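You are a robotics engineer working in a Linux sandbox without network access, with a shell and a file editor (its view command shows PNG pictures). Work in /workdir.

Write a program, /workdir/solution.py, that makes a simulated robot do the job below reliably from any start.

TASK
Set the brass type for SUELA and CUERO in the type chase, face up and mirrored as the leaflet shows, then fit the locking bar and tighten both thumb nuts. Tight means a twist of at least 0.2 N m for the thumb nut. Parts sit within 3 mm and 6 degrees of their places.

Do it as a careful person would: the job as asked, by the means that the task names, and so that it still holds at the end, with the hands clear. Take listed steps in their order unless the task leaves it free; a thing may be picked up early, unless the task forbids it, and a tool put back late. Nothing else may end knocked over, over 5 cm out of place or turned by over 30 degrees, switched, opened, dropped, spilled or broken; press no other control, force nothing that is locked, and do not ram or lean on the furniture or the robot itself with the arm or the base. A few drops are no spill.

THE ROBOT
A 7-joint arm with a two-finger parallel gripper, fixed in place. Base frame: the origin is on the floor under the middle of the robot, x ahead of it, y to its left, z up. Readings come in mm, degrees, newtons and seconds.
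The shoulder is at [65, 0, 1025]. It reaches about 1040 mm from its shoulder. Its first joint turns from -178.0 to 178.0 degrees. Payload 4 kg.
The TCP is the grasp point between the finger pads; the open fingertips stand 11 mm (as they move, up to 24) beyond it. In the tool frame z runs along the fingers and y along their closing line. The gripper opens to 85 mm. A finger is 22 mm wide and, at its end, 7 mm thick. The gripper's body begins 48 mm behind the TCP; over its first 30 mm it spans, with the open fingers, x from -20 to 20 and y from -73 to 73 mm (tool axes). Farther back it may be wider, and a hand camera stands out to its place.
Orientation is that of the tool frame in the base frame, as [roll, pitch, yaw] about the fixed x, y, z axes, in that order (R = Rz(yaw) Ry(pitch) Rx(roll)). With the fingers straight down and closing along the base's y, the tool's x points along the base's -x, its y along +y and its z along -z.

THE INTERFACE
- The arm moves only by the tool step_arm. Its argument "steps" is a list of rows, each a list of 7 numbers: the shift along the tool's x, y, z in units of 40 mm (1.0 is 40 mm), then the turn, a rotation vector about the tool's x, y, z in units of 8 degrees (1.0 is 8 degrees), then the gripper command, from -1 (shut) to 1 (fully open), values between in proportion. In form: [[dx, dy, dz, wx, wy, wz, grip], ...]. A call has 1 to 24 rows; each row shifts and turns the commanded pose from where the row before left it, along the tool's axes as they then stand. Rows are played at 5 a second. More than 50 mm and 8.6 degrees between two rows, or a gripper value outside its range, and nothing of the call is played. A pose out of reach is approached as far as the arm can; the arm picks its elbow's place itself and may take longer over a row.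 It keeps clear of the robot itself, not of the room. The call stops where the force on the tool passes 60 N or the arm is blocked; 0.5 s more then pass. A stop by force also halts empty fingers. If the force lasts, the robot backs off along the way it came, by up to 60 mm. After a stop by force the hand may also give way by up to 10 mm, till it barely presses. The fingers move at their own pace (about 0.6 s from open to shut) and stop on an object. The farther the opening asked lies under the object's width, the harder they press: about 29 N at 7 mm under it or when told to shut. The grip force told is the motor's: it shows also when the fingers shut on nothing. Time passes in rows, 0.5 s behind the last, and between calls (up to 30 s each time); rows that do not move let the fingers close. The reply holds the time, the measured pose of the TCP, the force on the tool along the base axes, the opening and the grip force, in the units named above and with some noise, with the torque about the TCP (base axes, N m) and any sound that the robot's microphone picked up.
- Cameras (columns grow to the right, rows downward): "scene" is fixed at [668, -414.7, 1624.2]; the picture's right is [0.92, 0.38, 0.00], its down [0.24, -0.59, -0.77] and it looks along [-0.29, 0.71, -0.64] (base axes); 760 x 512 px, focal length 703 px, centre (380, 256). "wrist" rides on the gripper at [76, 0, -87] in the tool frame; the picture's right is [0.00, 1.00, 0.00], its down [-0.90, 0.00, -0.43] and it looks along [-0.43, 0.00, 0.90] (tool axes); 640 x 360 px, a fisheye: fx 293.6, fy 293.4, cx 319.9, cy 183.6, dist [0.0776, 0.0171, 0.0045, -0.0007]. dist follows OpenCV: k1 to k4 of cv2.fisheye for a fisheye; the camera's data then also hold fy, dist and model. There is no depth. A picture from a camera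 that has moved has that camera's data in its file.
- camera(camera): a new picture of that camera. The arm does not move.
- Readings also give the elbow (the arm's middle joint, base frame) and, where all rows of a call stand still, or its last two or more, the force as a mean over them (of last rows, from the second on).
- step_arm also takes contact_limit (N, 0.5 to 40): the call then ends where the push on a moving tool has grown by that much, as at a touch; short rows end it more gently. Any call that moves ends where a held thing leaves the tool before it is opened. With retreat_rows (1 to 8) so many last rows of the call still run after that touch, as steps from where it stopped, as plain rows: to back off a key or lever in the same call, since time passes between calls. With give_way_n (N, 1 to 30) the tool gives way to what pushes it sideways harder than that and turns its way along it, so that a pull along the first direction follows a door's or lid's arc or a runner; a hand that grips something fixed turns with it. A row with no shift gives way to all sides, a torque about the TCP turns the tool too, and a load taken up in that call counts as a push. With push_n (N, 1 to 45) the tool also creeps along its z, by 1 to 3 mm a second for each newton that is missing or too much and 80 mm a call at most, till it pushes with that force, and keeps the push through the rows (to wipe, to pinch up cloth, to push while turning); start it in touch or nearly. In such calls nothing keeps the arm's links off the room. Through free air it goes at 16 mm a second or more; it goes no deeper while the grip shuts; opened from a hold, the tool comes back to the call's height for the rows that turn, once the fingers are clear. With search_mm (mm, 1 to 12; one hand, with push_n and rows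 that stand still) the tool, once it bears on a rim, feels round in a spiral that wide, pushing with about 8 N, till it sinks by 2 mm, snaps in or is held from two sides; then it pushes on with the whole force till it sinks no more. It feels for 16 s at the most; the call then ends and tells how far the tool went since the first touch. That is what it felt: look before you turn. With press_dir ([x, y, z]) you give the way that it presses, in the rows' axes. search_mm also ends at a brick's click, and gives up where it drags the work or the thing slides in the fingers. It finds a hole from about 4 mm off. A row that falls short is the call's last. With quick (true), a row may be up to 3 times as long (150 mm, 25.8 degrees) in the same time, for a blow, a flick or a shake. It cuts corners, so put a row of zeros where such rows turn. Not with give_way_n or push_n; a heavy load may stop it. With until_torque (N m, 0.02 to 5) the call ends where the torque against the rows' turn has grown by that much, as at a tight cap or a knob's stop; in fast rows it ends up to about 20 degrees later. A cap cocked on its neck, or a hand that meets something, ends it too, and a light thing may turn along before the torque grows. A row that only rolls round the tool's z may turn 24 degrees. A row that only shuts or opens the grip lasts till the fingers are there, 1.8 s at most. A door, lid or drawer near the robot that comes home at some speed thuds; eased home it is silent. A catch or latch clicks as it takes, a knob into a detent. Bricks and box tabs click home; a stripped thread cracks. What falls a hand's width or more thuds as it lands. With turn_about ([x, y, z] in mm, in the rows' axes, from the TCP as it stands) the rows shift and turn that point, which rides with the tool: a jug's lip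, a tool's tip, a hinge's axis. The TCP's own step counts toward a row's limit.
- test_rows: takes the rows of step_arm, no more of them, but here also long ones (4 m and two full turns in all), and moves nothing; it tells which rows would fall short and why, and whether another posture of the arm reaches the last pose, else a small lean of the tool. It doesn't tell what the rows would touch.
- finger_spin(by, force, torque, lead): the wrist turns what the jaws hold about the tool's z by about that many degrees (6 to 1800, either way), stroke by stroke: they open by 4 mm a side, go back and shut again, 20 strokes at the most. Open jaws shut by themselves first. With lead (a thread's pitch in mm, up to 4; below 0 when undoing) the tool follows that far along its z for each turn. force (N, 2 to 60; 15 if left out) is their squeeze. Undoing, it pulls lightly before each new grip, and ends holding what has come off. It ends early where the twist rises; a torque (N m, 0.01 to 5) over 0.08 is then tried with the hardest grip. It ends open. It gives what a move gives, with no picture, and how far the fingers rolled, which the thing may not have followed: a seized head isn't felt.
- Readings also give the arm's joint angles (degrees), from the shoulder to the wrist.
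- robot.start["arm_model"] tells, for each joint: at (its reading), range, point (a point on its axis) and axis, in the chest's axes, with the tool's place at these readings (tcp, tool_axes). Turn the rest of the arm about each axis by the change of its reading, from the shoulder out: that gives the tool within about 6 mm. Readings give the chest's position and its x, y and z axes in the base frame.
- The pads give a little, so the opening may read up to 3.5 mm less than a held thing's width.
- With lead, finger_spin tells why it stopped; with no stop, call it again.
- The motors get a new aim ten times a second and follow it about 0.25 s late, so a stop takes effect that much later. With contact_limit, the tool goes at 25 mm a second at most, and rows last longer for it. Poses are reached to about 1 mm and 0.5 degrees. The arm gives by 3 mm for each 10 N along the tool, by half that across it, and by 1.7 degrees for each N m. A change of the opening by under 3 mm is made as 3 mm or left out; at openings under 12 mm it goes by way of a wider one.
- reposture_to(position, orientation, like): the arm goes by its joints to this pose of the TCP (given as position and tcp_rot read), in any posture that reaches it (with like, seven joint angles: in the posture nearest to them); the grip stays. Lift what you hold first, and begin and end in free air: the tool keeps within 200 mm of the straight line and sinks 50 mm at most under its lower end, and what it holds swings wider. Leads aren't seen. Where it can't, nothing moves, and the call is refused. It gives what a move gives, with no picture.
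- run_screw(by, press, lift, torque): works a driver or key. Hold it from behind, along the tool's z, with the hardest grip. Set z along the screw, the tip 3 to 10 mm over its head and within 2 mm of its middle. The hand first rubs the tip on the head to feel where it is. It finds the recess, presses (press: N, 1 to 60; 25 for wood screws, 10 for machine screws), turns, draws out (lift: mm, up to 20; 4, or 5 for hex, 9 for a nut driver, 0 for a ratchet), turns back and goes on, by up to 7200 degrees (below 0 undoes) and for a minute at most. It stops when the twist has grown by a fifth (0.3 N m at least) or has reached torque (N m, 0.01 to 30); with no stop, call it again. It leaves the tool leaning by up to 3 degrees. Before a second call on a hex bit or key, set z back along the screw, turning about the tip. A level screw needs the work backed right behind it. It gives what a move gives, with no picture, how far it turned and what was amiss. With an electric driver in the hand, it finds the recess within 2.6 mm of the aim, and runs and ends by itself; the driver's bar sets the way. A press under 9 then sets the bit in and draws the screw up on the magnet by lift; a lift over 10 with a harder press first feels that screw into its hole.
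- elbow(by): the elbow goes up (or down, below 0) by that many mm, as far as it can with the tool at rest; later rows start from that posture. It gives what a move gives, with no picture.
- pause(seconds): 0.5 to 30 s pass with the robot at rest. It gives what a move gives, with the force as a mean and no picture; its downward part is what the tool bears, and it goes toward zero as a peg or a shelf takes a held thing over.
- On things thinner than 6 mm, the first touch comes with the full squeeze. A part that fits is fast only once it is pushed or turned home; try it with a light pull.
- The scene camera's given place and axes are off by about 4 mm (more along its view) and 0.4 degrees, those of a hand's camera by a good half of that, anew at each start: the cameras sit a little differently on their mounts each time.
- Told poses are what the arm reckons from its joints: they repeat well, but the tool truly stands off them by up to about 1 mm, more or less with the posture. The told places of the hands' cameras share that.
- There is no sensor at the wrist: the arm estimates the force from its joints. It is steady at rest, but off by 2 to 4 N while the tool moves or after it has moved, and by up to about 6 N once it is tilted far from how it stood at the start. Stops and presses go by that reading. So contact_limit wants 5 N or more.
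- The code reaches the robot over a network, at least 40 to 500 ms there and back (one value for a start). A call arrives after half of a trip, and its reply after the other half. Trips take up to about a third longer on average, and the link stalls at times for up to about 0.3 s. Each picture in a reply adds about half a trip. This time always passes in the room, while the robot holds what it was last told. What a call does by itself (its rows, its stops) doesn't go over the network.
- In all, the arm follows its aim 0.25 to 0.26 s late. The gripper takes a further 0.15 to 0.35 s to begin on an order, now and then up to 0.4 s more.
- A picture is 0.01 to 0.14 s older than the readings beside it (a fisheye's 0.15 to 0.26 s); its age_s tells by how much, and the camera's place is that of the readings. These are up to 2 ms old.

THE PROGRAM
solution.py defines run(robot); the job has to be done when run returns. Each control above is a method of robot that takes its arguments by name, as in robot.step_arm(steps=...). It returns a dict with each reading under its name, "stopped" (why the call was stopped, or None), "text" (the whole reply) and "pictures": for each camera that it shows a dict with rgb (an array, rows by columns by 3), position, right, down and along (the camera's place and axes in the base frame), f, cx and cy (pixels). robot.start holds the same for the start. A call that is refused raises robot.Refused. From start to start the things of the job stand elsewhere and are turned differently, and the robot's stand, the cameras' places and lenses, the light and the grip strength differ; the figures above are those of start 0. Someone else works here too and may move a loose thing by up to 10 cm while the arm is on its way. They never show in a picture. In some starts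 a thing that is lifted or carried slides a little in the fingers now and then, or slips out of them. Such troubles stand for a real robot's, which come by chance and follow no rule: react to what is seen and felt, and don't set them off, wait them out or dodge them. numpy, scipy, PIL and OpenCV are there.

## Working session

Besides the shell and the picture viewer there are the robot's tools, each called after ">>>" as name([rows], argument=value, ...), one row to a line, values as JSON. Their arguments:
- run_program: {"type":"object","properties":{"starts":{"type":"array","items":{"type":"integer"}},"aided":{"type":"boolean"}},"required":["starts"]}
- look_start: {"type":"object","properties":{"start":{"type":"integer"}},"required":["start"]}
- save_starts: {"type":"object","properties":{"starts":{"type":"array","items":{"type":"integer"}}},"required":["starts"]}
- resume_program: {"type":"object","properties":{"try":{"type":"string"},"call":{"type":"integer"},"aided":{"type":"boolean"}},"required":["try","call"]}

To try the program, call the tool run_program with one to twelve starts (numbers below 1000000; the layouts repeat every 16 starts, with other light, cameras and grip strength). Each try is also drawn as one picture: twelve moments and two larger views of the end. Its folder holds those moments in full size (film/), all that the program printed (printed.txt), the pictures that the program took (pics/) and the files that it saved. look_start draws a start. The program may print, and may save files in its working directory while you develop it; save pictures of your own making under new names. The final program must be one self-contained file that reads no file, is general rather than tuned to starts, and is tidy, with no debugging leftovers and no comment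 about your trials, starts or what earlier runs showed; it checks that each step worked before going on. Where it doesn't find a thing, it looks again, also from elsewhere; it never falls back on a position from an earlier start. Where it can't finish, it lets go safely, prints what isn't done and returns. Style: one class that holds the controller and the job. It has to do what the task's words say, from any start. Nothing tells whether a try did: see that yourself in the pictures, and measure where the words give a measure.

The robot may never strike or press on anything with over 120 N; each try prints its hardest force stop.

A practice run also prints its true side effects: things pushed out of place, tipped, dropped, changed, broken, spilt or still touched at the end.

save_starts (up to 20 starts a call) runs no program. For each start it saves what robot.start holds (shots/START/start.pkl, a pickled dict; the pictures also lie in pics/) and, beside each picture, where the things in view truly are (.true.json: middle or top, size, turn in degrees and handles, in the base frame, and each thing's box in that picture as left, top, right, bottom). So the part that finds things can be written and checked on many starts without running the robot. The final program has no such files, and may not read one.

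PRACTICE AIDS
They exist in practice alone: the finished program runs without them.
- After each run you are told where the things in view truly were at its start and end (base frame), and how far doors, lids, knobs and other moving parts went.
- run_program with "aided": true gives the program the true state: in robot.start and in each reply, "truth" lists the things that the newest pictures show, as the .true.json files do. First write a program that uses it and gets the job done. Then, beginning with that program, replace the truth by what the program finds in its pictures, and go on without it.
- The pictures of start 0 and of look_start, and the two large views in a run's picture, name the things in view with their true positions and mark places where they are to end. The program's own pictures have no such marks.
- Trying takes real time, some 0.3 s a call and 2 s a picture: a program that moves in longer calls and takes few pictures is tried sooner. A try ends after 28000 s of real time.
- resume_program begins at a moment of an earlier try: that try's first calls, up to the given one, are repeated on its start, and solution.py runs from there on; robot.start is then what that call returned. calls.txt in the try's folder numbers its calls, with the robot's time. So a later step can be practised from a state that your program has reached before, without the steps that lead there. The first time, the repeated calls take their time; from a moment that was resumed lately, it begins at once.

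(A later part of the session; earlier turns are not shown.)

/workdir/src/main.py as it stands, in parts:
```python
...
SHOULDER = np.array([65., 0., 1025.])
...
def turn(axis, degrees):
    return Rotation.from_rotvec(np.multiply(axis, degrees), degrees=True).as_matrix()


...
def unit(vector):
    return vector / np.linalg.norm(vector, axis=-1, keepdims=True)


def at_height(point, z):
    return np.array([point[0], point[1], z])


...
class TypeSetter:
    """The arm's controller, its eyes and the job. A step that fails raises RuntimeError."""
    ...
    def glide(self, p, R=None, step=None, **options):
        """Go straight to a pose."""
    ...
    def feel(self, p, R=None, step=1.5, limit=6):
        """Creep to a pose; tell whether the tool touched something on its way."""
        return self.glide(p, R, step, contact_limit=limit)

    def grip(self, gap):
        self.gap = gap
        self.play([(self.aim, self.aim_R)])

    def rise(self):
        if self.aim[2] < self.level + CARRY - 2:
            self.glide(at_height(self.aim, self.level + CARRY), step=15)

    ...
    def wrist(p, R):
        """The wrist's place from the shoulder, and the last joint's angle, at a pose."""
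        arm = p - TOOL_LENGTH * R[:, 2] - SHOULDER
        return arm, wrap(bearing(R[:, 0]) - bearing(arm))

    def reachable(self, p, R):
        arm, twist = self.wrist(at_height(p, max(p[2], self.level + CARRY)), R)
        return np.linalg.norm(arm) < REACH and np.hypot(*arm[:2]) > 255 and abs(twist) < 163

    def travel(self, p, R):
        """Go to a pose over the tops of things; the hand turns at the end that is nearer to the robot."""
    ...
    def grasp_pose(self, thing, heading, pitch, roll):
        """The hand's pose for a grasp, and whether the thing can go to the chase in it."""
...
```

>>> run_program(starts=[2,4,5,6,10,11,12,13], aided=true)

```text
start 2: the program ran to its end; ended at 194 s after 105 calls; force stops 0; side effects: none; picture: runs/013_start2/film.png
truly, at the start (base frame, mm): letter s type middle [333.0, 260.0, 752.0], turned 39.0 degrees; letter u type middle [195.0, 473.0, 752.0], turned 108.0 degrees; letter e type middle [723.0, 341.0, 752.0], turned 148.0 degrees; letter l type middle [457.0, 526.0, 752.0], turned -129.0 degrees; letter a type middle [303.0, 293.0, 752.0], turned 60.0 degrees; letter c type middle [511.0, 512.0, 752.0], turned -77.0 degrees; letter u type middle [451.0, 236.0, 752.0], turned 122.0 degrees; letter e type middle [230.0, 439.0, 752.0], turned -37.0 degrees; letter r type middle [579.0, 312.0, 752.0], turned 86.0 degrees; letter o type middle [273.0, 480.0, 752.0], turned -54.0 degrees; locking bar middle [610.0, 415.0, 744.0], turned 131.0 degrees; thumb nut middle [144.0, 490.0, 747.0], turned -127.0 degrees; thumb nut middle [478.0, 299.0, 747.0], turned 1.0 degrees; letter m type middle [311.0, 580.0, 752.0], turned -51.0 degrees; type chase middle [398.0, 412.0,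 760.0], turned -45.0 degrees
truly, at the end (base frame, mm): letter s type middle [333.0, 260.0, 752.0], turned 39.0 degrees; letter u type middle [195.0, 473.0, 752.0], turned 108.0 degrees; letter e type middle [723.0, 341.0, 752.0], turned 148.0 degrees; letter l type middle [457.0, 525.0, 752.0], turned -129.0 degrees; letter a type middle [303.0, 292.0, 752.0], turned 60.0 degrees; letter c type middle [511.0, 512.0, 752.0], turned -77.0 degrees; letter u type middle [451.0, 236.0, 752.0], turned 122.0 degrees; letter e type middle [230.0, 439.0, 752.0], turned -37.0 degrees; letter r type middle [579.0, 312.0, 752.0], turned 86.0 degrees; letter o type middle [292.0, 447.0, 749.0], turned 95.0 degrees; locking bar middle [610.0, 415.0, 744.0], turned 131.0 degrees; thumb nut middle [144.0, 490.0, 747.0], turned -127.0 degrees; thumb nut middle [478.0, 299.0, 747.0], turned 1.0 degrees; letter m type middle [311.0, 580.0, 752.0], turned -51.0 degrees; type chase middle [398.0, 412.0, 760.0], turned -45.0 degrees; leaflet middle [565.0, 667.0, 873.0], turned -45.0 degrees
  slide letter o type [-3.5  0.  24.6] -> [-42.8  -5.1  83.9] tilt 90 open 0.0 z 833.0 t 1.4
  O slipped out of the fingers # 6 from [270.8 483.2 833.2] rests [292.0, 447.0, 749.0] tilt 90 dist 42
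carried 6 F 19.5

start 4: the program crashed; ended at 0 s after 0 calls; force stops 0; side effects: none; picture: runs/013_start4/film.png
truly, at the start (base frame, mm): letter s type middle [442.0, 223.0, 752.0], turned 2.0 degrees; letter u type middle [347.0, 553.0, 752.0], turned 85.0 degrees; letter e type middle [657.0, 307.0, 752.0], turned -78.0 degrees; letter l type middle [170.0, 534.0, 752.0], turned 36.0 degrees; letter a type middle [229.0, 544.0, 752.0], turned -3.0 degrees; letter c type middle [250.0, 403.0, 752.0], turned 147.0 degrees; letter u type middle [338.0, 308.0, 752.0], turned 153.0 degrees; letter e type middle [349.0, 254.0, 752.0], turned 40.0 degrees; letter r type middle [590.0, 241.0, 752.0], turned 70.0 degrees; letter o type middle [282.0, 615.0, 752.0], turned 140.0 degrees; locking bar middle [542.0, 310.0, 744.0], turned 66.0 degrees; thumb nut middle [403.0, 611.0, 747.0], turned -79.0 degrees; thumb nut middle [380.0, 215.0, 747.0], turned 97.0 degrees; letter t type middle [523.0, 198.0, 752.0], turned -35.0 degrees; heel lift middle [655.0, 170.0, 744.0], turned -10.0 degrees; heel lift middle [652.0, 56.0, 744.0], turned -115.0 degrees
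truly, at the end (base frame, mm): letter s type middle [442.0, 223.0, 752.0], turned 2.0 degrees; letter u type middle [347.0, 553.0, 752.0], turned 85.0 degrees; letter e type middle [657.0, 307.0, 752.0], turned -78.0 degrees; letter l type middle [170.0, 534.0, 752.0], turned 36.0 degrees; letter a type middle [229.0, 544.0, 752.0], turned -3.0 degrees; letter c type middle [250.0, 403.0, 752.0], turned 147.0 degrees; letter u type middle [338.0, 308.0, 752.0], turned 153.0 degrees; letter e type middle [349.0, 254.0, 752.0], turned 40.0 degrees; letter r type middle [590.0, 241.0, 752.0], turned 70.0 degrees; letter o type middle [282.0, 615.0, 752.0], turned 140.0 degrees; locking bar middle [542.0, 310.0, 744.0], turned 66.0 degrees; thumb nut middle [403.0, 611.0, 747.0], turned -79.0 degrees; thumb nut middle [380.0, 215.0, 747.0], turned 97.0 degrees; letter t type middle [523.0, 198.0, 752.0], turned -35.0 degrees; heel lift middle [655.0, 170.0, 744.0], turned -10.0 degrees; heel lift middle [652.0, 56.0, 744.0], turned -115.0 degrees
  moved heel lift [655.0, 170.0, 744.0] -> [652.0, 56.0, 744.0] tilt 0 tcp [502.9, 205.2, 991.1] t 0.0
Traceback (most recent call last):
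  File "solution.py", line 1000, in run
    ch = known['type chase']; Rc = turn(Z, ch['yaw']); T.chase = Record(kind='chase', p=at_height(np.array(ch['centre']) + 43 * Rc[:, 1], 749.5), R=Rc)
         ~~~~~^^^^^^^^^^^^^^
KeyError: 'type chase'

start 5: the program crashed; ended at 0 s after 0 calls; force stops 0; side effects: none; picture: runs/013_start5/film.png
truly, at the start (base frame, mm): letter s type middle [583.0, 325.0, 752.0], turned 142.0 degrees; letter u type middle [254.0, 537.0, 752.0], turned 143.0 degrees; letter e type middle [481.0, 339.0, 752.0], turned -33.0 degrees; letter l type middle [298.0, 727.0, 752.0], turned 66.0 degrees; letter a type middle [374.0, 260.0, 752.0], turned -28.0 degrees; letter c type middle [216.0, 483.0, 752.0], turned -87.0 degrees; letter u type middle [220.0, 316.0, 752.0], turned -118.0 degrees; letter e type middle [176.0, 336.0, 752.0], turned 7.0 degrees; letter r type middle [406.0, 297.0, 752.0], turned -77.0 degrees; letter o type middle [255.0, 293.0, 752.0], turned 123.0 degrees; locking bar middle [364.0, 559.0, 744.0], turned 132.0 degrees; thumb nut middle [214.0, 649.0, 747.0], turned -92.0 degrees; thumb nut middle [513.0, 408.0, 747.0], turned -120.0 degrees; letter t type middle [453.0, 198.0, 752.0], turned -35.0 degrees; heel lift middle [584.0, 170.0, 744.0], turned -10.0 degrees; heel lift middle [582.0, 56.0, 744.0], turned -115.0 degrees
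truly, at the end (base frame, mm): letter s type middle [583.0, 325.0, 752.0], turned 142.0 degrees; letter u type middle [254.0, 537.0, 752.0], turned 143.0 degrees; letter e type middle [481.0, 339.0, 752.0], turned -33.0 degrees; letter l type middle [298.0, 727.0, 752.0], turned 66.0 degrees; letter a type middle [374.0, 260.0, 752.0], turned -28.0 degrees; letter c type middle [216.0, 483.0, 752.0], turned -87.0 degrees; letter u type middle [220.0, 316.0, 752.0], turned -118.0 degrees; letter e type middle [176.0, 336.0, 752.0], turned 7.0 degrees; letter r type middle [406.0, 297.0, 752.0], turned -77.0 degrees; letter o type middle [255.0, 293.0, 752.0], turned 123.0 degrees; locking bar middle [364.0, 559.0, 744.0], turned 132.0 degrees; thumb nut middle [214.0, 649.0, 747.0], turned -92.0 degrees; thumb nut middle [513.0, 408.0, 747.0], turned -120.0 degrees; letter t type middle [453.0, 198.0, 752.0], turned -35.0 degrees; heel lift middle [584.0, 170.0, 744.0], turned -10.0 degrees; heel lift middle [582.0, 56.0, 744.0], turned -115.0 degrees
  moved heel lift [584.0, 170.0, 744.0] -> [582.0, 56.0, 744.0] tilt 0 tcp [424.4, 176.4, 1029.9] t 0.0
Traceback (most recent call last):
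  File "solution.py", line 1000, in run
    ch = known['type chase']; Rc = turn(Z, ch['yaw']); T.chase = Record(kind='chase', p=at_height(np.array(ch['centre']) + 43 * Rc[:, 1], 749.5), R=Rc)
         ~~~~~^^^^^^^^^^^^^^
KeyError: 'type chase'

start 6: the program crashed; ended at 0 s after 0 calls; force stops 0; side effects: none; picture: runs/013_start6/film.png
truly, at the start (base frame, mm): letter s type middle [288.0, 322.0, 752.0], turned -16.0 degrees; letter u type middle [499.0, 531.0, 752.0], turned 88.0 degrees; letter e type middle [325.0, 270.0, 752.0], turned 38.0 degrees; letter l type middle [237.0, 569.0, 752.0], turned 88.0 degrees; letter a type middle [449.0, 329.0, 752.0], turned -55.0 degrees; letter c type middle [184.0, 567.0, 752.0], turned 79.0 degrees; letter u type middle [580.0, 321.0, 752.0], turned -98.0 degrees; letter e type middle [217.0, 668.0, 752.0], turned 114.0 degrees; letter r type middle [546.0, 395.0, 752.0], turned 70.0 degrees; letter o type middle [352.0, 632.0, 752.0], turned 158.0 degrees; locking bar middle [443.0, 525.0, 744.0], turned -44.0 degrees; thumb nut middle [174.0, 478.0, 747.0], turned 25.0 degrees; thumb nut middle [429.0, 263.0, 747.0], turned -114.0 degrees; letter t type middle [488.0, 233.0, 752.0], turned -35.0 degrees; heel lift middle [617.0, 91.0, 744.0], turned -115.0 degrees; heel lift middle [619.0, 206.0, 744.0], turned -10.0 degrees
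truly, at the end (base frame, mm): letter s type middle [288.0, 322.0, 752.0], turned -16.0 degrees; letter u type middle [499.0, 531.0, 752.0], turned 88.0 degrees; letter e type middle [325.0, 270.0, 752.0], turned 38.0 degrees; letter l type middle [237.0, 569.0, 752.0], turned 88.0 degrees; letter a type middle [449.0, 329.0, 752.0], turned -55.0 degrees; letter c type middle [184.0, 567.0, 752.0], turned 79.0 degrees; letter u type middle [580.0, 321.0, 752.0], turned -98.0 degrees; letter e type middle [217.0, 668.0, 752.0], turned 114.0 degrees; letter r type middle [546.0, 395.0, 752.0], turned 70.0 degrees; letter o type middle [352.0, 632.0, 752.0], turned 158.0 degrees; locking bar middle [443.0, 525.0, 744.0], turned -44.0 degrees; thumb nut middle [174.0, 478.0, 747.0], turned 25.0 degrees; thumb nut middle [429.0, 263.0, 747.0], turned -114.0 degrees; letter t type middle [488.0, 233.0, 752.0], turned -35.0 degrees; heel lift middle [617.0, 91.0, 744.0], turned -115.0 degrees; heel lift middle [619.0, 206.0, 744.0], turned -10.0 degrees
  moved heel lift [617.0, 91.0, 744.0] -> [619.0, 206.0, 744.0] tilt 0 tcp [443.1, 123.2, 1066.5] t 0.0
Traceback (most recent call last):
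  File "solution.py", line 1000, in run
    ch = known['type chase']; Rc = turn(Z, ch['yaw']); T.chase = Record(kind='chase', p=at_height(np.array(ch['centre']) + 43 * Rc[:, 1], 749.5), R=Rc)
         ~~~~~^^^^^^^^^^^^^^
KeyError: 'type chase'

start 10: the program crashed; ended at 0 s after 0 calls; force stops 0; side effects: none; picture: runs/013_start10/film.png
truly, at the start (base frame, mm): letter s type middle [453.0, 339.0, 752.0], turned -141.0 degrees; letter u type middle [191.0, 502.0, 752.0], turned -129.0 degrees; letter e type middle [506.0, 142.0, 752.0], turned 149.0 degrees; letter l type middle [168.0, 673.0, 752.0], turned -137.0 degrees; letter a type middle [482.0, 242.0, 752.0], turned -34.0 degrees; letter c type middle [368.0, 549.0, 752.0], turned -138.0 degrees; letter u type middle [313.0, 232.0, 752.0], turned 70.0 degrees; letter e type middle [149.0, 444.0, 752.0], turned 148.0 degrees; letter r type middle [352.0, 174.0, 752.0], turned 83.0 degrees; letter o type middle [144.0, 546.0, 752.0], turned -28.0 degrees; locking bar middle [445.0, 520.0, 744.0], turned -44.0 degrees; thumb nut middle [281.0, 628.0, 747.0], turned 163.0 degrees; thumb nut middle [250.0, 267.0, 747.0], turned 120.0 degrees; letter m type middle [240.0, 580.0, 752.0], turned -51.0 degrees
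truly, at the end (base frame, mm): letter s type middle [453.0, 339.0, 752.0], turned -141.0 degrees; letter u type middle [191.0, 502.0, 752.0], turned -129.0 degrees; letter e type middle [506.0, 142.0, 752.0], turned 149.0 degrees; letter l type middle [168.0, 673.0, 752.0], turned -137.0 degrees; letter a type middle [482.0, 242.0, 752.0], turned -34.0 degrees; letter c type middle [368.0, 549.0, 752.0], turned -138.0 degrees; letter u type middle [313.0, 232.0, 752.0], turned 70.0 degrees; letter e type middle [149.0, 444.0, 752.0], turned 148.0 degrees; letter r type middle [352.0, 174.0, 752.0], turned 83.0 degrees; letter o type middle [144.0, 546.0, 752.0], turned -28.0 degrees; locking bar middle [445.0, 520.0, 744.0], turned -44.0 degrees; thumb nut middle [281.0, 628.0, 747.0], turned 163.0 degrees; thumb nut middle [250.0, 267.0, 747.0], turned 120.0 degrees; letter m type middle [240.0, 580.0, 752.0], turned -51.0 degrees
Traceback (most recent call last):
  File "solution.py", line 1000, in run
    ch = known['type chase']; Rc = turn(Z, ch['yaw']); T.chase = Record(kind='chase', p=at_height(np.array(ch['centre']) + 43 * Rc[:, 1], 749.5), R=Rc)
         ~~~~~^^^^^^^^^^^^^^
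KeyError: 'type chase'

start 11: the program ran to its end; ended at 174 s after 91 calls; force stops 0; side effects: none; picture: runs/013_start11/film.png
truly, at the start (base frame, mm): letter s type middle [632.0, 152.0, 752.0], turned 18.0 degrees; letter u type middle [291.0, 497.0, 752.0], turned 157.0 degrees; letter e type middle [483.0, 240.0, 752.0], turned 144.0 degrees; letter l type middle [277.0, 437.0, 752.0], turned 156.0 degrees; letter a type middle [598.0, 314.0, 752.0], turned -120.0 degrees; letter c type middle [388.0, 530.0, 752.0], turned 180.0 degrees; letter u type middle [690.0, 231.0, 752.0], turned -125.0 degrees; letter e type middle [192.0, 491.0, 752.0], turned 78.0 degrees; letter r type middle [556.0, 127.0, 752.0], turned -84.0 degrees; letter o type middle [406.0, 622.0, 752.0], turned 156.0 degrees; locking bar middle [645.0, 432.0, 744.0], turned -64.0 degrees; thumb nut middle [527.0, 557.0, 747.0], turned 18.0 degrees; thumb nut middle [744.0, 305.0, 747.0], turned -65.0 degrees; letter t type middle [594.0, 198.0, 752.0], turned -35.0 degrees; type chase middle [468.0, 412.0, 760.0], turned -45.0 degrees; heel lift middle [725.0, 170.0, 744.0], turned -10.0 degrees
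truly, at the end (base frame, mm): letter s type middle [633.0, 152.0, 752.0], turned 18.0 degrees; letter u type middle [291.0, 497.0, 752.0], turned 157.0 degrees; letter e type middle [483.0, 240.0, 752.0], turned 144.0 degrees; letter l type middle [295.0, 376.0, 752.0], turned 160.0 degrees; letter a type middle [599.0, 314.0, 752.0], turned -120.0 degrees; letter c type middle [389.0, 530.0, 752.0], turned -180.0 degrees; letter u type middle [690.0, 231.0, 752.0], turned -125.0 degrees; letter e type middle [192.0, 491.0, 752.0], turned 78.0 degrees; letter r type middle [556.0, 127.0, 752.0], turned -84.0 degrees; letter o type middle [406.0, 622.0, 752.0], turned 156.0 degrees; locking bar middle [645.0, 432.0, 744.0], turned -64.0 degrees; thumb nut middle [527.0, 557.0, 747.0], turned 18.0 degrees; thumb nut middle [744.0, 305.0, 747.0], turned -65.0 degrees; letter t type middle [594.0, 198.0, 752.0], turned -35.0 degrees; heel lift middle [725.0, 170.0, 744.0], turned -10.0 degrees; heel lift middle [723.0, 56.0, 744.0], turned -115.0 degrees
0] -> [725.0, 170.0, 744.0] tilt 0 tcp [555.0, 131.2, 826.0] t 143.5
  moved heel lift [725.0, 170.0, 744.0] -> [723.0, 56.0, 744.0] tilt 0 tcp [555.0, 131.2, 826.0] t 143.5
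  moved heel lift [723.0, 56.0, 744.0] -> [725.0, 170.0, 744.0] tilt 0 tcp [555.3, 131.1, 832.5] t 144.4
  moved heel lift [725.0, 170.0, 744.0] -> [723.0, 56.0, 744.0] tilt 0 tcp [555.3, 131.1, 832.5] t 144.4
  moved heel lift [723.0, 56.0, 744.0] -> [725.0, 170.0, 744.0] tilt 0 tcp [555.4, 132.0, 832.2] t 145.4
  moved heel lift [725.0, 170.0, 744.0] -> [723.0, 56.0, 744.0] tilt 0 tcp [555.4, 132.0, 832.2] t 145.4
  moved heel lift [723.0, 56.0, 744.0] -> [725.0, 170.0, 744.0] tilt 0 tcp [555.1, 130.8, 825.9] t 146.3
  moved heel lift [725.0, 170.0, 744.0] -> [723.0, 56.0, 744.0] tilt 0 tcp [555.1, 130.8, 825.9] t 146.3
  moved heel lift [723.0, 56.0, 744.0] -> [725.0, 170.0, 744.0] tilt 0 tcp [555.2, 131.2, 775.8] t 147.9
  moved heel lift [725.0, 170.0, 744.0] -> [723.0, 56.0, 744.0] tilt 0 tcp [555.2, 131.2, 775.8] t 147.9
  moved heel lift [723.0, 56.0, 744.0] -> [725.0, 170.0, 744.0] tilt 0 tcp [555.2, 131.3, 776.1] t 149.4
  moved heel lift [725.0, 170.0, 744.0] -> [723.0, 56.0, 744.0] tilt 0 tcp [555.2, 131.3, 776.1] t 149.4
  moved heel lift [723.0, 56.0, 744.0] -> [725.0, 170.0, 744.0] tilt 0 tcp [554.9, 130.8, 832.6] t 150.9
  moved heel lift [725.0, 170.0, 744.0] -> [723.0, 56.0, 744.0] tilt 0 tcp [554.9, 130.8, 832.6] t 150.9
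  moved heel lift [723.0, 56.0, 744.0] -> [725.0, 170.0, 744.0] tilt 0 tcp [555.4, 131.4, 832.0] t 167.7
  moved heel lift [725.0, 170.0, 744.0] -> [723.0, 56.0, 744.0] tilt 0 tcp [555.4, 131.4, 832.0] t 167.7
  moved heel lift [723.0, 56.0, 744.0] -> [725.0, 170.0, 744.0] tilt 0 tcp [555.7, 131.1, 787.4] t 169.1
  moved heel lift [725.0, 170.0, 744.0] -> [723.0, 56.0, 744.0] tilt 0 tcp [555.7, 131.1, 787.4] t 169.1
  moved heel lift [723.0, 56.0, 744.0] -> [725.0, 170.0, 744.0] tilt 0 tcp [556.1, 131.3, 776.1] t 171.0
  moved heel lift [725.0, 170.0, 744.0] -> [723.0, 56.0, 744.0] tilt 0 tcp [556.1, 131.3, 776.1] t 171.0
  moved heel lift [723.0, 56.0, 744.0] -> [725.0, 170.0, 744.0] tilt 0 tcp [556.1, 131.4, 776.1] t 172.1
  moved heel lift [725.0, 170.0, 744.0] -> [723.0, 56.0, 744.0] tilt 0 tcp [556.1, 131.4, 776.1] t 172.1
  moved heel lift [723.0, 56.0, 744.0] -> [725.0, 170.0, 744.0] tilt 0 tcp [555.7, 131.5, 832.3] t 173.7
  moved heel lift [725.0, 170.0, 744.0] -> [723.0, 56.0, 744.0] tilt 0 tcp [555.7, 131.5, 832.3] t 173.7
carried 4 F 0.1

start 12: the program ran to its end; ended at 179 s after 100 calls; force stops 0; side effects: none; picture: runs/013_start12/film.png
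truly, at the start (base frame, mm): letter s type middle [442.0, 310.0, 752.0], turned -123.0 degrees; letter u type middle [293.0, 567.0, 752.0], turned -52.0 degrees; letter e type middle [363.0, 264.0, 752.0], turned -75.0 degrees; letter l type middle [324.0, 650.0, 752.0], turned -22.0 degrees; letter a type middle [244.0, 530.0, 752.0], turned -173.0 degrees; letter c type middle [163.0, 477.0, 752.0], turned -63.0 degrees; letter u type middle [502.0, 392.0, 752.0], turned -179.0 degrees; letter e type middle [178.0, 600.0, 752.0], turned 41.0 degrees; letter r type middle [709.0, 325.0, 752.0], turned -48.0 degrees; letter o type middle [130.0, 553.0, 752.0], turned -110.0 degrees; locking bar middle [536.0, 448.0, 744.0], turned -46.0 degrees; thumb nut middle [286.0, 705.0, 747.0], turned -102.0 degrees; thumb nut middle [647.0, 356.0, 747.0], turned -111.0 degrees; type chase middle [362.0, 447.0, 760.0], turned -45.0 degrees; letter m type middle [276.0, 615.0, 752.0], turned -51.0 degrees; letter t type middle [488.0, 233.0, 752.0], turned -35.0 degrees
truly, at the end (base frame, mm): letter s type middle [442.0, 309.0, 752.0], turned -123.0 degrees; letter u type middle [293.0, 567.0, 752.0], turned -52.0 degrees; letter e type middle [363.0, 264.0, 752.0], turned -75.0 degrees; letter l type middle [325.0, 650.0, 752.0], turned -22.0 degrees; letter a type middle [244.0, 530.0, 752.0], turned -173.0 degrees; letter c type middle [164.0, 478.0, 752.0], turned -63.0 degrees; letter u type middle [502.0, 392.0, 752.0], turned -179.0 degrees; letter e type middle [178.0, 600.0, 752.0], turned 41.0 degrees; letter r type middle [709.0, 325.0, 752.0], turned -48.0 degrees; letter o type middle [130.0, 553.0, 752.0], turned -110.0 degrees; locking bar middle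 [536.0, 448.0, 744.0], turned -46.0 degrees; thumb nut middle [286.0, 705.0, 747.0], turned -102.0 degrees; thumb nut middle [647.0, 356.0, 747.0], turned -111.0 degrees; letter m type middle [276.0, 615.0, 752.0], turned -51.0 degrees; type chase middle [362.0, 447.0, 760.0], turned -45.0 degrees; right footbed middle [67.0, 880.0, 745.0], turned -44.0 degrees
  slide letter o type [-3.9 -0.3 24.2] -> [-4.   0.6 26.7] tilt 2 open 20.0 z 827.7 t 4.4
carried 5 F 0.1

start 13: the program ran to its end; ended at 199 s after 116 calls; force stops 0; side effects: ty cuero o is still touched; picture: runs/013_start13/film.png
truly, at the start (base frame, mm): letter s type middle [594.0, 80.0, 752.0], turned 156.0 degrees; letter u type middle [523.0, 368.0, 752.0], turned 39.0 degrees; letter e type middle [481.0, 141.0, 752.0], turned -156.0 degrees; letter l type middle [309.0, 376.0, 752.0], turned 157.0 degrees; letter a type middle [368.0, 105.0, 752.0], turned -103.0 degrees; letter c type middle [201.0, 266.0, 752.0], turned 64.0 degrees; letter u type middle [552.0, 136.0, 752.0], turned -6.0 degrees; letter e type middle [394.0, 489.0, 752.0], turned -128.0 degrees; letter r type middle [637.0, 193.0, 752.0], turned -106.0 degrees; letter o type middle [307.0, 170.0, 752.0], turned 7.0 degrees; locking bar middle [435.0, 399.0, 744.0], turned -46.0 degrees; thumb nut middle [287.0, 484.0, 747.0], turned -122.0 degrees; thumb nut middle [593.0, 284.0, 747.0], turned -156.0 degrees; type chase middle [398.0, 270.0, 760.0], turned -45.0 degrees; letter m type middle [311.0, 438.0, 752.0], turned -51.0 degrees; leaflet middle [590.0, 544.0, 873.0], turned -45.0 degrees
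truly, at the end (base frame, mm): letter s type middle [594.0, 80.0, 752.0], turned 156.0 degrees; letter u type middle [523.0, 368.0, 752.0], turned 39.0 degrees; letter e type middle [481.0, 141.0, 752.0], turned -156.0 degrees; letter l type middle [303.0, 378.0, 752.0], turned 167.0 degrees; letter a type middle [369.0, 105.0, 752.0], turned -103.0 degrees; letter c type middle [201.0, 267.0, 752.0], turned 64.0 degrees; letter u type middle [552.0, 136.0, 752.0], turned -6.0 degrees; letter e type middle [394.0, 489.0, 752.0], turned -128.0 degrees; letter r type middle [636.0, 193.0, 752.0], turned -106.0 degrees; letter o type middle [304.0, 171.0, 752.0], turned 10.0 degrees; locking bar middle [435.0, 399.0, 744.0], turned -46.0 degrees; thumb nut middle [287.0, 484.0, 747.0], turned -122.0 degrees; thumb nut middle [593.0, 284.0, 747.0], turned -156.0 degrees; type chase middle [398.0, 270.0, 760.0], turned -45.0 degrees; letter t type middle [523.0, 57.0, 752.0], turned -35.0 degrees; letter m type middle [311.0, 438.0, 752.0], turned -51.0 degrees
0, -86.0, 744.0] tilt 0 tcp [598.3, 77.5, 831.9] t 4.8
  moved heel lift [652.0, -86.0, 744.0] -> [655.0, 29.0, 744.0] tilt 0 tcp [597.8, 77.7, 826.1] t 5.6
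  moved heel lift [655.0, 29.0, 744.0] -> [652.0, -86.0, 744.0] tilt 0 tcp [597.8, 77.7, 826.1] t 5.6
  moved heel lift [652.0, -86.0, 744.0] -> [655.0, 29.0, 744.0] tilt 0 tcp [598.8, 77.7, 775.9] t 7.5
  moved heel lift [655.0, 29.0, 744.0] -> [652.0, -86.0, 744.0] tilt 0 tcp [598.8, 77.7, 775.9] t 7.5
  moved heel lift [652.0, -86.0, 744.0] -> [655.0, 29.0, 744.0] tilt 0 tcp [598.8, 77.7, 776.2] t 8.6
  moved heel lift [655.0, 29.0, 744.0] -> [652.0, -86.0, 744.0] tilt 0 tcp [598.8, 77.7, 776.2] t 8.6
  moved heel lift [652.0, -86.0, 744.0] -> [655.0, 29.0, 744.0] tilt 0 tcp [598.5, 77.9, 832.5] t 10.0
  moved heel lift [655.0, 29.0, 744.0] -> [652.0, -86.0, 744.0] tilt 0 tcp [598.5, 77.9, 832.5] t 10.0
  moved heel lift [652.0, -86.0, 744.0] -> [655.0, 29.0, 744.0] tilt 0 tcp [598.5, 78.2, 831.5] t 26.0
  moved heel lift [655.0, 29.0, 744.0] -> [652.0, -86.0, 744.0] tilt 0 tcp [598.5, 78.2, 831.5] t 26.0
  moved heel lift [652.0, -86.0, 744.0] -> [655.0, 29.0, 744.0] tilt 0 tcp [598.1, 77.8, 787.3] t 27.2
  moved heel lift [655.0, 29.0, 744.0] -> [652.0, -86.0, 744.0] tilt 0 tcp [598.1, 77.8, 787.3] t 27.2
  moved heel lift [652.0, -86.0, 744.0] -> [655.0, 29.0, 744.0] tilt 0 tcp [598.5, 77.9, 776.2] t 29.1
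  moved heel lift [655.0, 29.0, 744.0] -> [652.0, -86.0, 744.0] tilt 0 tcp [598.5, 77.9, 776.2] t 29.1
  moved heel lift [652.0, -86.0, 744.0] -> [655.0, 29.0, 744.0] tilt 0 tcp [598.5, 77.9, 776.2] t 30.3
  moved heel lift [655.0, 29.0, 744.0] -> [652.0, -86.0, 744.0] tilt 0 tcp [598.5, 77.9, 776.2] t 30.3
  moved heel lift [652.0, -86.0, 744.0] -> [655.0, 29.0, 744.0] tilt 0 tcp [598.6, 78.5, 831.6] t 31.7
  moved heel lift [655.0, 29.0, 744.0] -> [652.0, -86.0, 744.0] tilt 0 tcp [598.6, 78.5, 831.6] t 31.7
  slide letter l type [ 5.9  0.1 24.5] -> [12.4 -0.4 79.2] tilt 1 open 0.0 z 831.3 t 15.1
  L slipped out of the fingers # 2 from [314.2 373.5 831.3] rests [303.0, 378.0, 752.0] tilt 0 dist 12
  moved heel lift [652.0, -86.0, 744.0] -> [655.0, 29.0, 744.0] tilt 0 tcp [368.3, 107.4, 832.2] t 62.9
  slide letter o type [ 3.7  0.2 25. ] -> [ 1.8 -0.3 35.4] tilt 4 open 19.5 z 787.4 t 16.8
  slide letter o type [ 1.8 -0.3 35.4] -> [ 0.7 -0.4 35.1] tilt 0 open 0.0 z 787.1 t 17.3
  O slipped out of the fingers # 6 from [303.4 170.4 787.1] rests [304.0, 171.0, 752.0] tilt 0 dist 1
carried 6 F 19.4
```

```bash
cd /workdir; cat > dev/exp_carry.py <<'E'

np.set_printoptions(suppress=True, precision=1, linewidth=200)
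def run(robot):
    T = TypeSetter(robot); T.level = 740; log = open('log.txt', 'w')
    known = {}; raw = T.read; S = Record(phase='')
    def say(*a): print(*a, file=log, flush=True)
    def read(reply, anew=False):
        for i, t in enumerate(reply.get('truth') or []):
            if 'letter' not in t['name']: continue
            k = known.get(i)
            if k and not (T.held and T.held.name == i) and np.linalg.norm(np.subtract(k['centre'], t['centre'])) > 4:
                say('  moved', t['name'], k['centre'], '->', t['centre'], 'tilt', t.get('tilt'), 'tcp', reply['position'], 't', reply['t'])
            known[i] = t
        if T.held:
            t = known[T.held.name]; R = Rotation.from_euler("xyz", reply["tcp_rot"], degrees=True).as_matrix()
            inh = (np.array(t['centre']) - reply['position']) @ R
            if np.linalg.norm(inh - T.held.last) > 2.2 or abs(t.get('tilt', 0) - T.held.tilt) > 3:
                say('  slide', t['name'], T.held.last, '->', inh, 'tilt', t.get('tilt'), 'open', reply['opening'], 'z', reply['position'][2], 't', round(reply['t'] - T.held.t, 1), S.phase)
            T.held.last, T.held.tilt = inh, t.get('tilt', 0)
        raw(reply, anew)
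    T.read = read; read(robot.start); n = 0
    for rep in range(5):
      for name in list(known):
        c = known[name]['name'][7]
        if c in 'mt': continue
        try:
            for _ in range(2):
                t = known[name]; thing = Record(kind=c.upper(), p=np.array(t['centre'], float) - [0, 0, .5], R=turn(Z, t['yaw']))
                gs = [T.grasp_pose(thing, t['yaw'] + f, 0, 0) for f in (0, 180)] if T.chase else None
                if gs is None: T.chase = Record(p=np.array([400, 400, 750.]), R=np.eye(3)); gs = [T.grasp_pose(thing, t['yaw'] + f, 0, 0) for f in (0, 180)]
                gs = [g for g in gs if T.reachable(g.p, g.R) and not t.get('tilt') and abs(t['centre'][2] - 752) < 2]
                if not gs: break
                g = min(gs, key=lambda g: abs(T.wrist(g.p, g.R)[1] - T.wrist(T.aim, T.aim_R)[1]))
                T.gap = 30; T.travel(g.p + 50 * Z, g.R)
            if not gs: continue
            n += 1; ask = 0 if (n + rep) % 2 else 18
            T.glide(g.p, step=10); T.grip(ask)
            inh = (thing.p - T.p) @ T.R; F = T.reply['finger_force']
            T.held = Record(kind=thing.kind, name=name, p=inh, R=T.R.T @ thing.R, width=23, last=inh, tilt=0, t=T.reply['t'])
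            say('#', n, c, 'ask', ask, 'F', F, 'open', T.reply['opening'], 't', T.reply['t'])
            far = at_height(g.p - 120 * unit(g.p - SHOULDER), 832)
            S.phase = 'rise'; T.rise(); S.phase = 'out'; T.glide(far); S.phase = 'pause'; T.read(robot.pause(seconds=5))
            S.phase = 'back'; T.glide(at_height(g.p, T.aim[2]))
            S.phase = 'down'; T.glide(g.p + 12 * Z, step=15); S.phase = 'feel'; T.feel(g.p - 1 * Z, step=3); T.held = None; known.pop(name); T.grip(30); T.rise()
        except RuntimeError as e:
            T.held = None; T.read(robot.pause(seconds=1)); t = known[name]
            say(' ', e, 'ask', ask, 'from', T.p, 'rests', t['centre'], 'tilt', t.get('tilt'), 'dist', round(np.hypot(*(t['centre'] - T.p)[:2])))
E
cat src/main.py dev/exp_carry.py > solution.py
```

```text
(no output)
```

>>> run_program(starts=[2,13,12], aided=true)

```text
start 2: the program ran to its end; ended at 1045 s after 576 calls; force stops 0; side effects: none; picture: runs/014_start2/film.png
truly, at the start (base frame, mm): letter s type middle [333.0, 260.0, 752.0], turned 39.0 degrees; letter u type middle [195.0, 473.0, 752.0], turned 108.0 degrees; letter e type middle [723.0, 341.0, 752.0], turned 148.0 degrees; letter l type middle [457.0, 526.0, 752.0], turned -129.0 degrees; letter a type middle [303.0, 293.0, 752.0], turned 60.0 degrees; letter c type middle [511.0, 512.0, 752.0], turned -77.0 degrees; letter u type middle [451.0, 236.0, 752.0], turned 122.0 degrees; letter e type middle [230.0, 439.0, 752.0], turned -37.0 degrees; letter r type middle [579.0, 312.0, 752.0], turned 86.0 degrees; letter o type middle [273.0, 480.0, 752.0], turned -54.0 degrees; locking bar middle [610.0, 415.0, 744.0], turned 131.0 degrees; thumb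 nut middle [144.0, 490.0, 747.0], turned -127.0 degrees; thumb nut middle [478.0, 299.0, 747.0], turned 1.0 degrees; letter m type middle [311.0, 580.0, 752.0], turned -51.0 degrees; type chase middle [398.0, 412.0, 760.0], turned -45.0 degrees
truly, at the end (base frame, mm): letter s type middle [338.0, 223.0, 747.0], turned -39.0 degrees; letter u type middle [193.0, 474.0, 752.0], turned 108.0 degrees; letter e type middle [723.0, 341.0, 752.0], turned 148.0 degrees; letter l type middle [513.0, 541.0, 747.0], turned -166.0 degrees; letter a type middle [305.0, 293.0, 752.0], turned 60.0 degrees; letter c type middle [520.0, 511.0, 752.0], turned -91.0 degrees; letter u type middle [452.0, 237.0, 752.0], turned 122.0 degrees; letter e type middle [233.0, 439.0, 752.0], turned -37.0 degrees; letter r type middle [582.0, 314.0, 752.0], turned 86.0 degrees; letter o type middle [169.0, 396.0, 750.0], turned 29.0 degrees; locking bar middle [610.0, 415.0, 744.0], turned 131.0 degrees; thumb nut middle [478.0, 299.0, 747.0], turned 1.0 degrees; letter t type middle [523.0, 198.0, 752.0], turned -35.0 degrees; heel lift middle [655.0, 170.0, 744.0], turned -10.0 degrees; type chase middle [398.0, 412.0, 761.0], turned -45.0 degrees; heel seat middle [799.0, 193.0, 769.0], turned -33.0 degrees

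start 13: the program ran to its end; ended at 1141 s after 672 calls; force stops 0; side effects: none; picture: runs/014_start13/film.png
truly, at the start (base frame, mm): letter s type middle [594.0, 80.0, 752.0], turned 156.0 degrees; letter u type middle [523.0, 368.0, 752.0], turned 39.0 degrees; letter e type middle [481.0, 141.0, 752.0], turned -156.0 degrees; letter l type middle [309.0, 376.0, 752.0], turned 157.0 degrees; letter a type middle [368.0, 105.0, 752.0], turned -103.0 degrees; letter c type middle [201.0, 266.0, 752.0], turned 64.0 degrees; letter u type middle [552.0, 136.0, 752.0], turned -6.0 degrees; letter e type middle [394.0, 489.0, 752.0], turned -128.0 degrees; letter r type middle [637.0, 193.0, 752.0], turned -106.0 degrees; letter o type middle [307.0, 170.0, 752.0], turned 7.0 degrees; locking bar middle [435.0, 399.0, 744.0], turned -46.0 degrees; thumb nut middle [287.0, 484.0, 747.0], turned -122.0 degrees; thumb nut middle [593.0, 284.0, 747.0], turned -156.0 degrees; type chase middle [398.0, 270.0, 760.0], turned -45.0 degrees; letter m type middle [311.0, 438.0, 752.0], turned -51.0 degrees; leaflet middle [590.0, 544.0, 873.0], turned -45.0 degrees
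truly, at the end (base frame, mm): letter s type middle [595.0, 80.0, 752.0], turned 156.0 degrees; letter u type middle [582.0, 364.0, 748.0], turned 4.0 degrees; letter e type middle [481.0, 143.0, 752.0], turned -156.0 degrees; letter l type middle [310.0, 376.0, 752.0], turned 157.0 degrees; letter a type middle [367.0, 106.0, 752.0], turned -103.0 degrees; letter c type middle [190.0, 281.0, 750.0], turned 61.0 degrees; letter u type middle [506.0, 150.0, 748.0], turned -159.0 degrees; letter e type middle [395.0, 489.0, 752.0], turned -128.0 degrees; letter r type middle [624.0, 190.0, 750.0], turned -113.0 degrees; letter o type middle [309.0, 170.0, 752.0], turned 7.0 degrees; locking bar middle [435.0, 399.0, 744.0], turned -46.0 degrees; thumb nut middle [287.0, 484.0, 747.0], turned -122.0 degrees; thumb nut middle [593.0, 284.0, 747.0], turned -156.0 degrees; type chase middle [398.0, 270.0, 760.0], turned -45.0 degrees; letter t type middle [523.0, 57.0, 752.0], turned -35.0 degrees; letter m type middle [311.0, 438.0, 752.0], turned -51.0 degrees

start 12: the program ran to its end; ended at 1185 s after 710 calls; force stops 0; side effects: none; picture: runs/014_start12/film.png
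truly, at the start (base frame, mm): letter s type middle [442.0, 310.0, 752.0], turned -123.0 degrees; letter u type middle [293.0, 567.0, 752.0], turned -52.0 degrees; letter e type middle [363.0, 264.0, 752.0], turned -75.0 degrees; letter l type middle [324.0, 650.0, 752.0], turned -22.0 degrees; letter a type middle [244.0, 530.0, 752.0], turned -173.0 degrees; letter c type middle [163.0, 477.0, 752.0], turned -63.0 degrees; letter u type middle [502.0, 392.0, 752.0], turned -179.0 degrees; letter e type middle [178.0, 600.0, 752.0], turned 41.0 degrees; letter r type middle [709.0, 325.0, 752.0], turned -48.0 degrees; letter o type middle [130.0, 553.0, 752.0], turned -110.0 degrees; locking bar middle [536.0, 448.0, 744.0], turned -46.0 degrees; thumb nut middle [286.0, 705.0, 747.0], turned -102.0 degrees; thumb nut middle [647.0, 356.0, 747.0], turned -111.0 degrees; type chase middle [362.0, 447.0, 760.0], turned -45.0 degrees; letter m type middle [276.0, 615.0, 752.0], turned -51.0 degrees; letter t type middle [488.0, 233.0, 752.0], turned -35.0 degrees
truly, at the end (base frame, mm): letter s type middle [511.0, 279.0, 747.0], turned 165.0 degrees; letter u type middle [188.0, 440.0, 752.0], turned -96.0 degrees; letter e type middle [366.0, 267.0, 752.0], turned -75.0 degrees; letter l type middle [325.0, 655.0, 752.0], turned -22.0 degrees; letter a type middle [245.0, 529.0, 752.0], turned -173.0 degrees; letter c type middle [164.0, 479.0, 752.0], turned -63.0 degrees; letter u type middle [505.0, 392.0, 752.0], turned -179.0 degrees; letter e type middle [180.0, 602.0, 752.0], turned 41.0 degrees; letter r type middle [709.0, 325.0, 752.0], turned -48.0 degrees; letter o type middle [134.0, 556.0, 752.0], turned -110.0 degrees; locking bar middle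 [536.0, 448.0, 744.0], turned -46.0 degrees; thumb nut middle [286.0, 705.0, 747.0], turned -102.0 degrees; thumb nut middle [647.0, 356.0, 747.0], turned -111.0 degrees; letter m type middle [276.0, 615.0, 752.0], turned -51.0 degrees; type chase middle [362.0, 447.0, 760.0], turned -45.0 degrees; right footbed middle [67.0, 880.0, 745.0], turned -44.0 degrees
```

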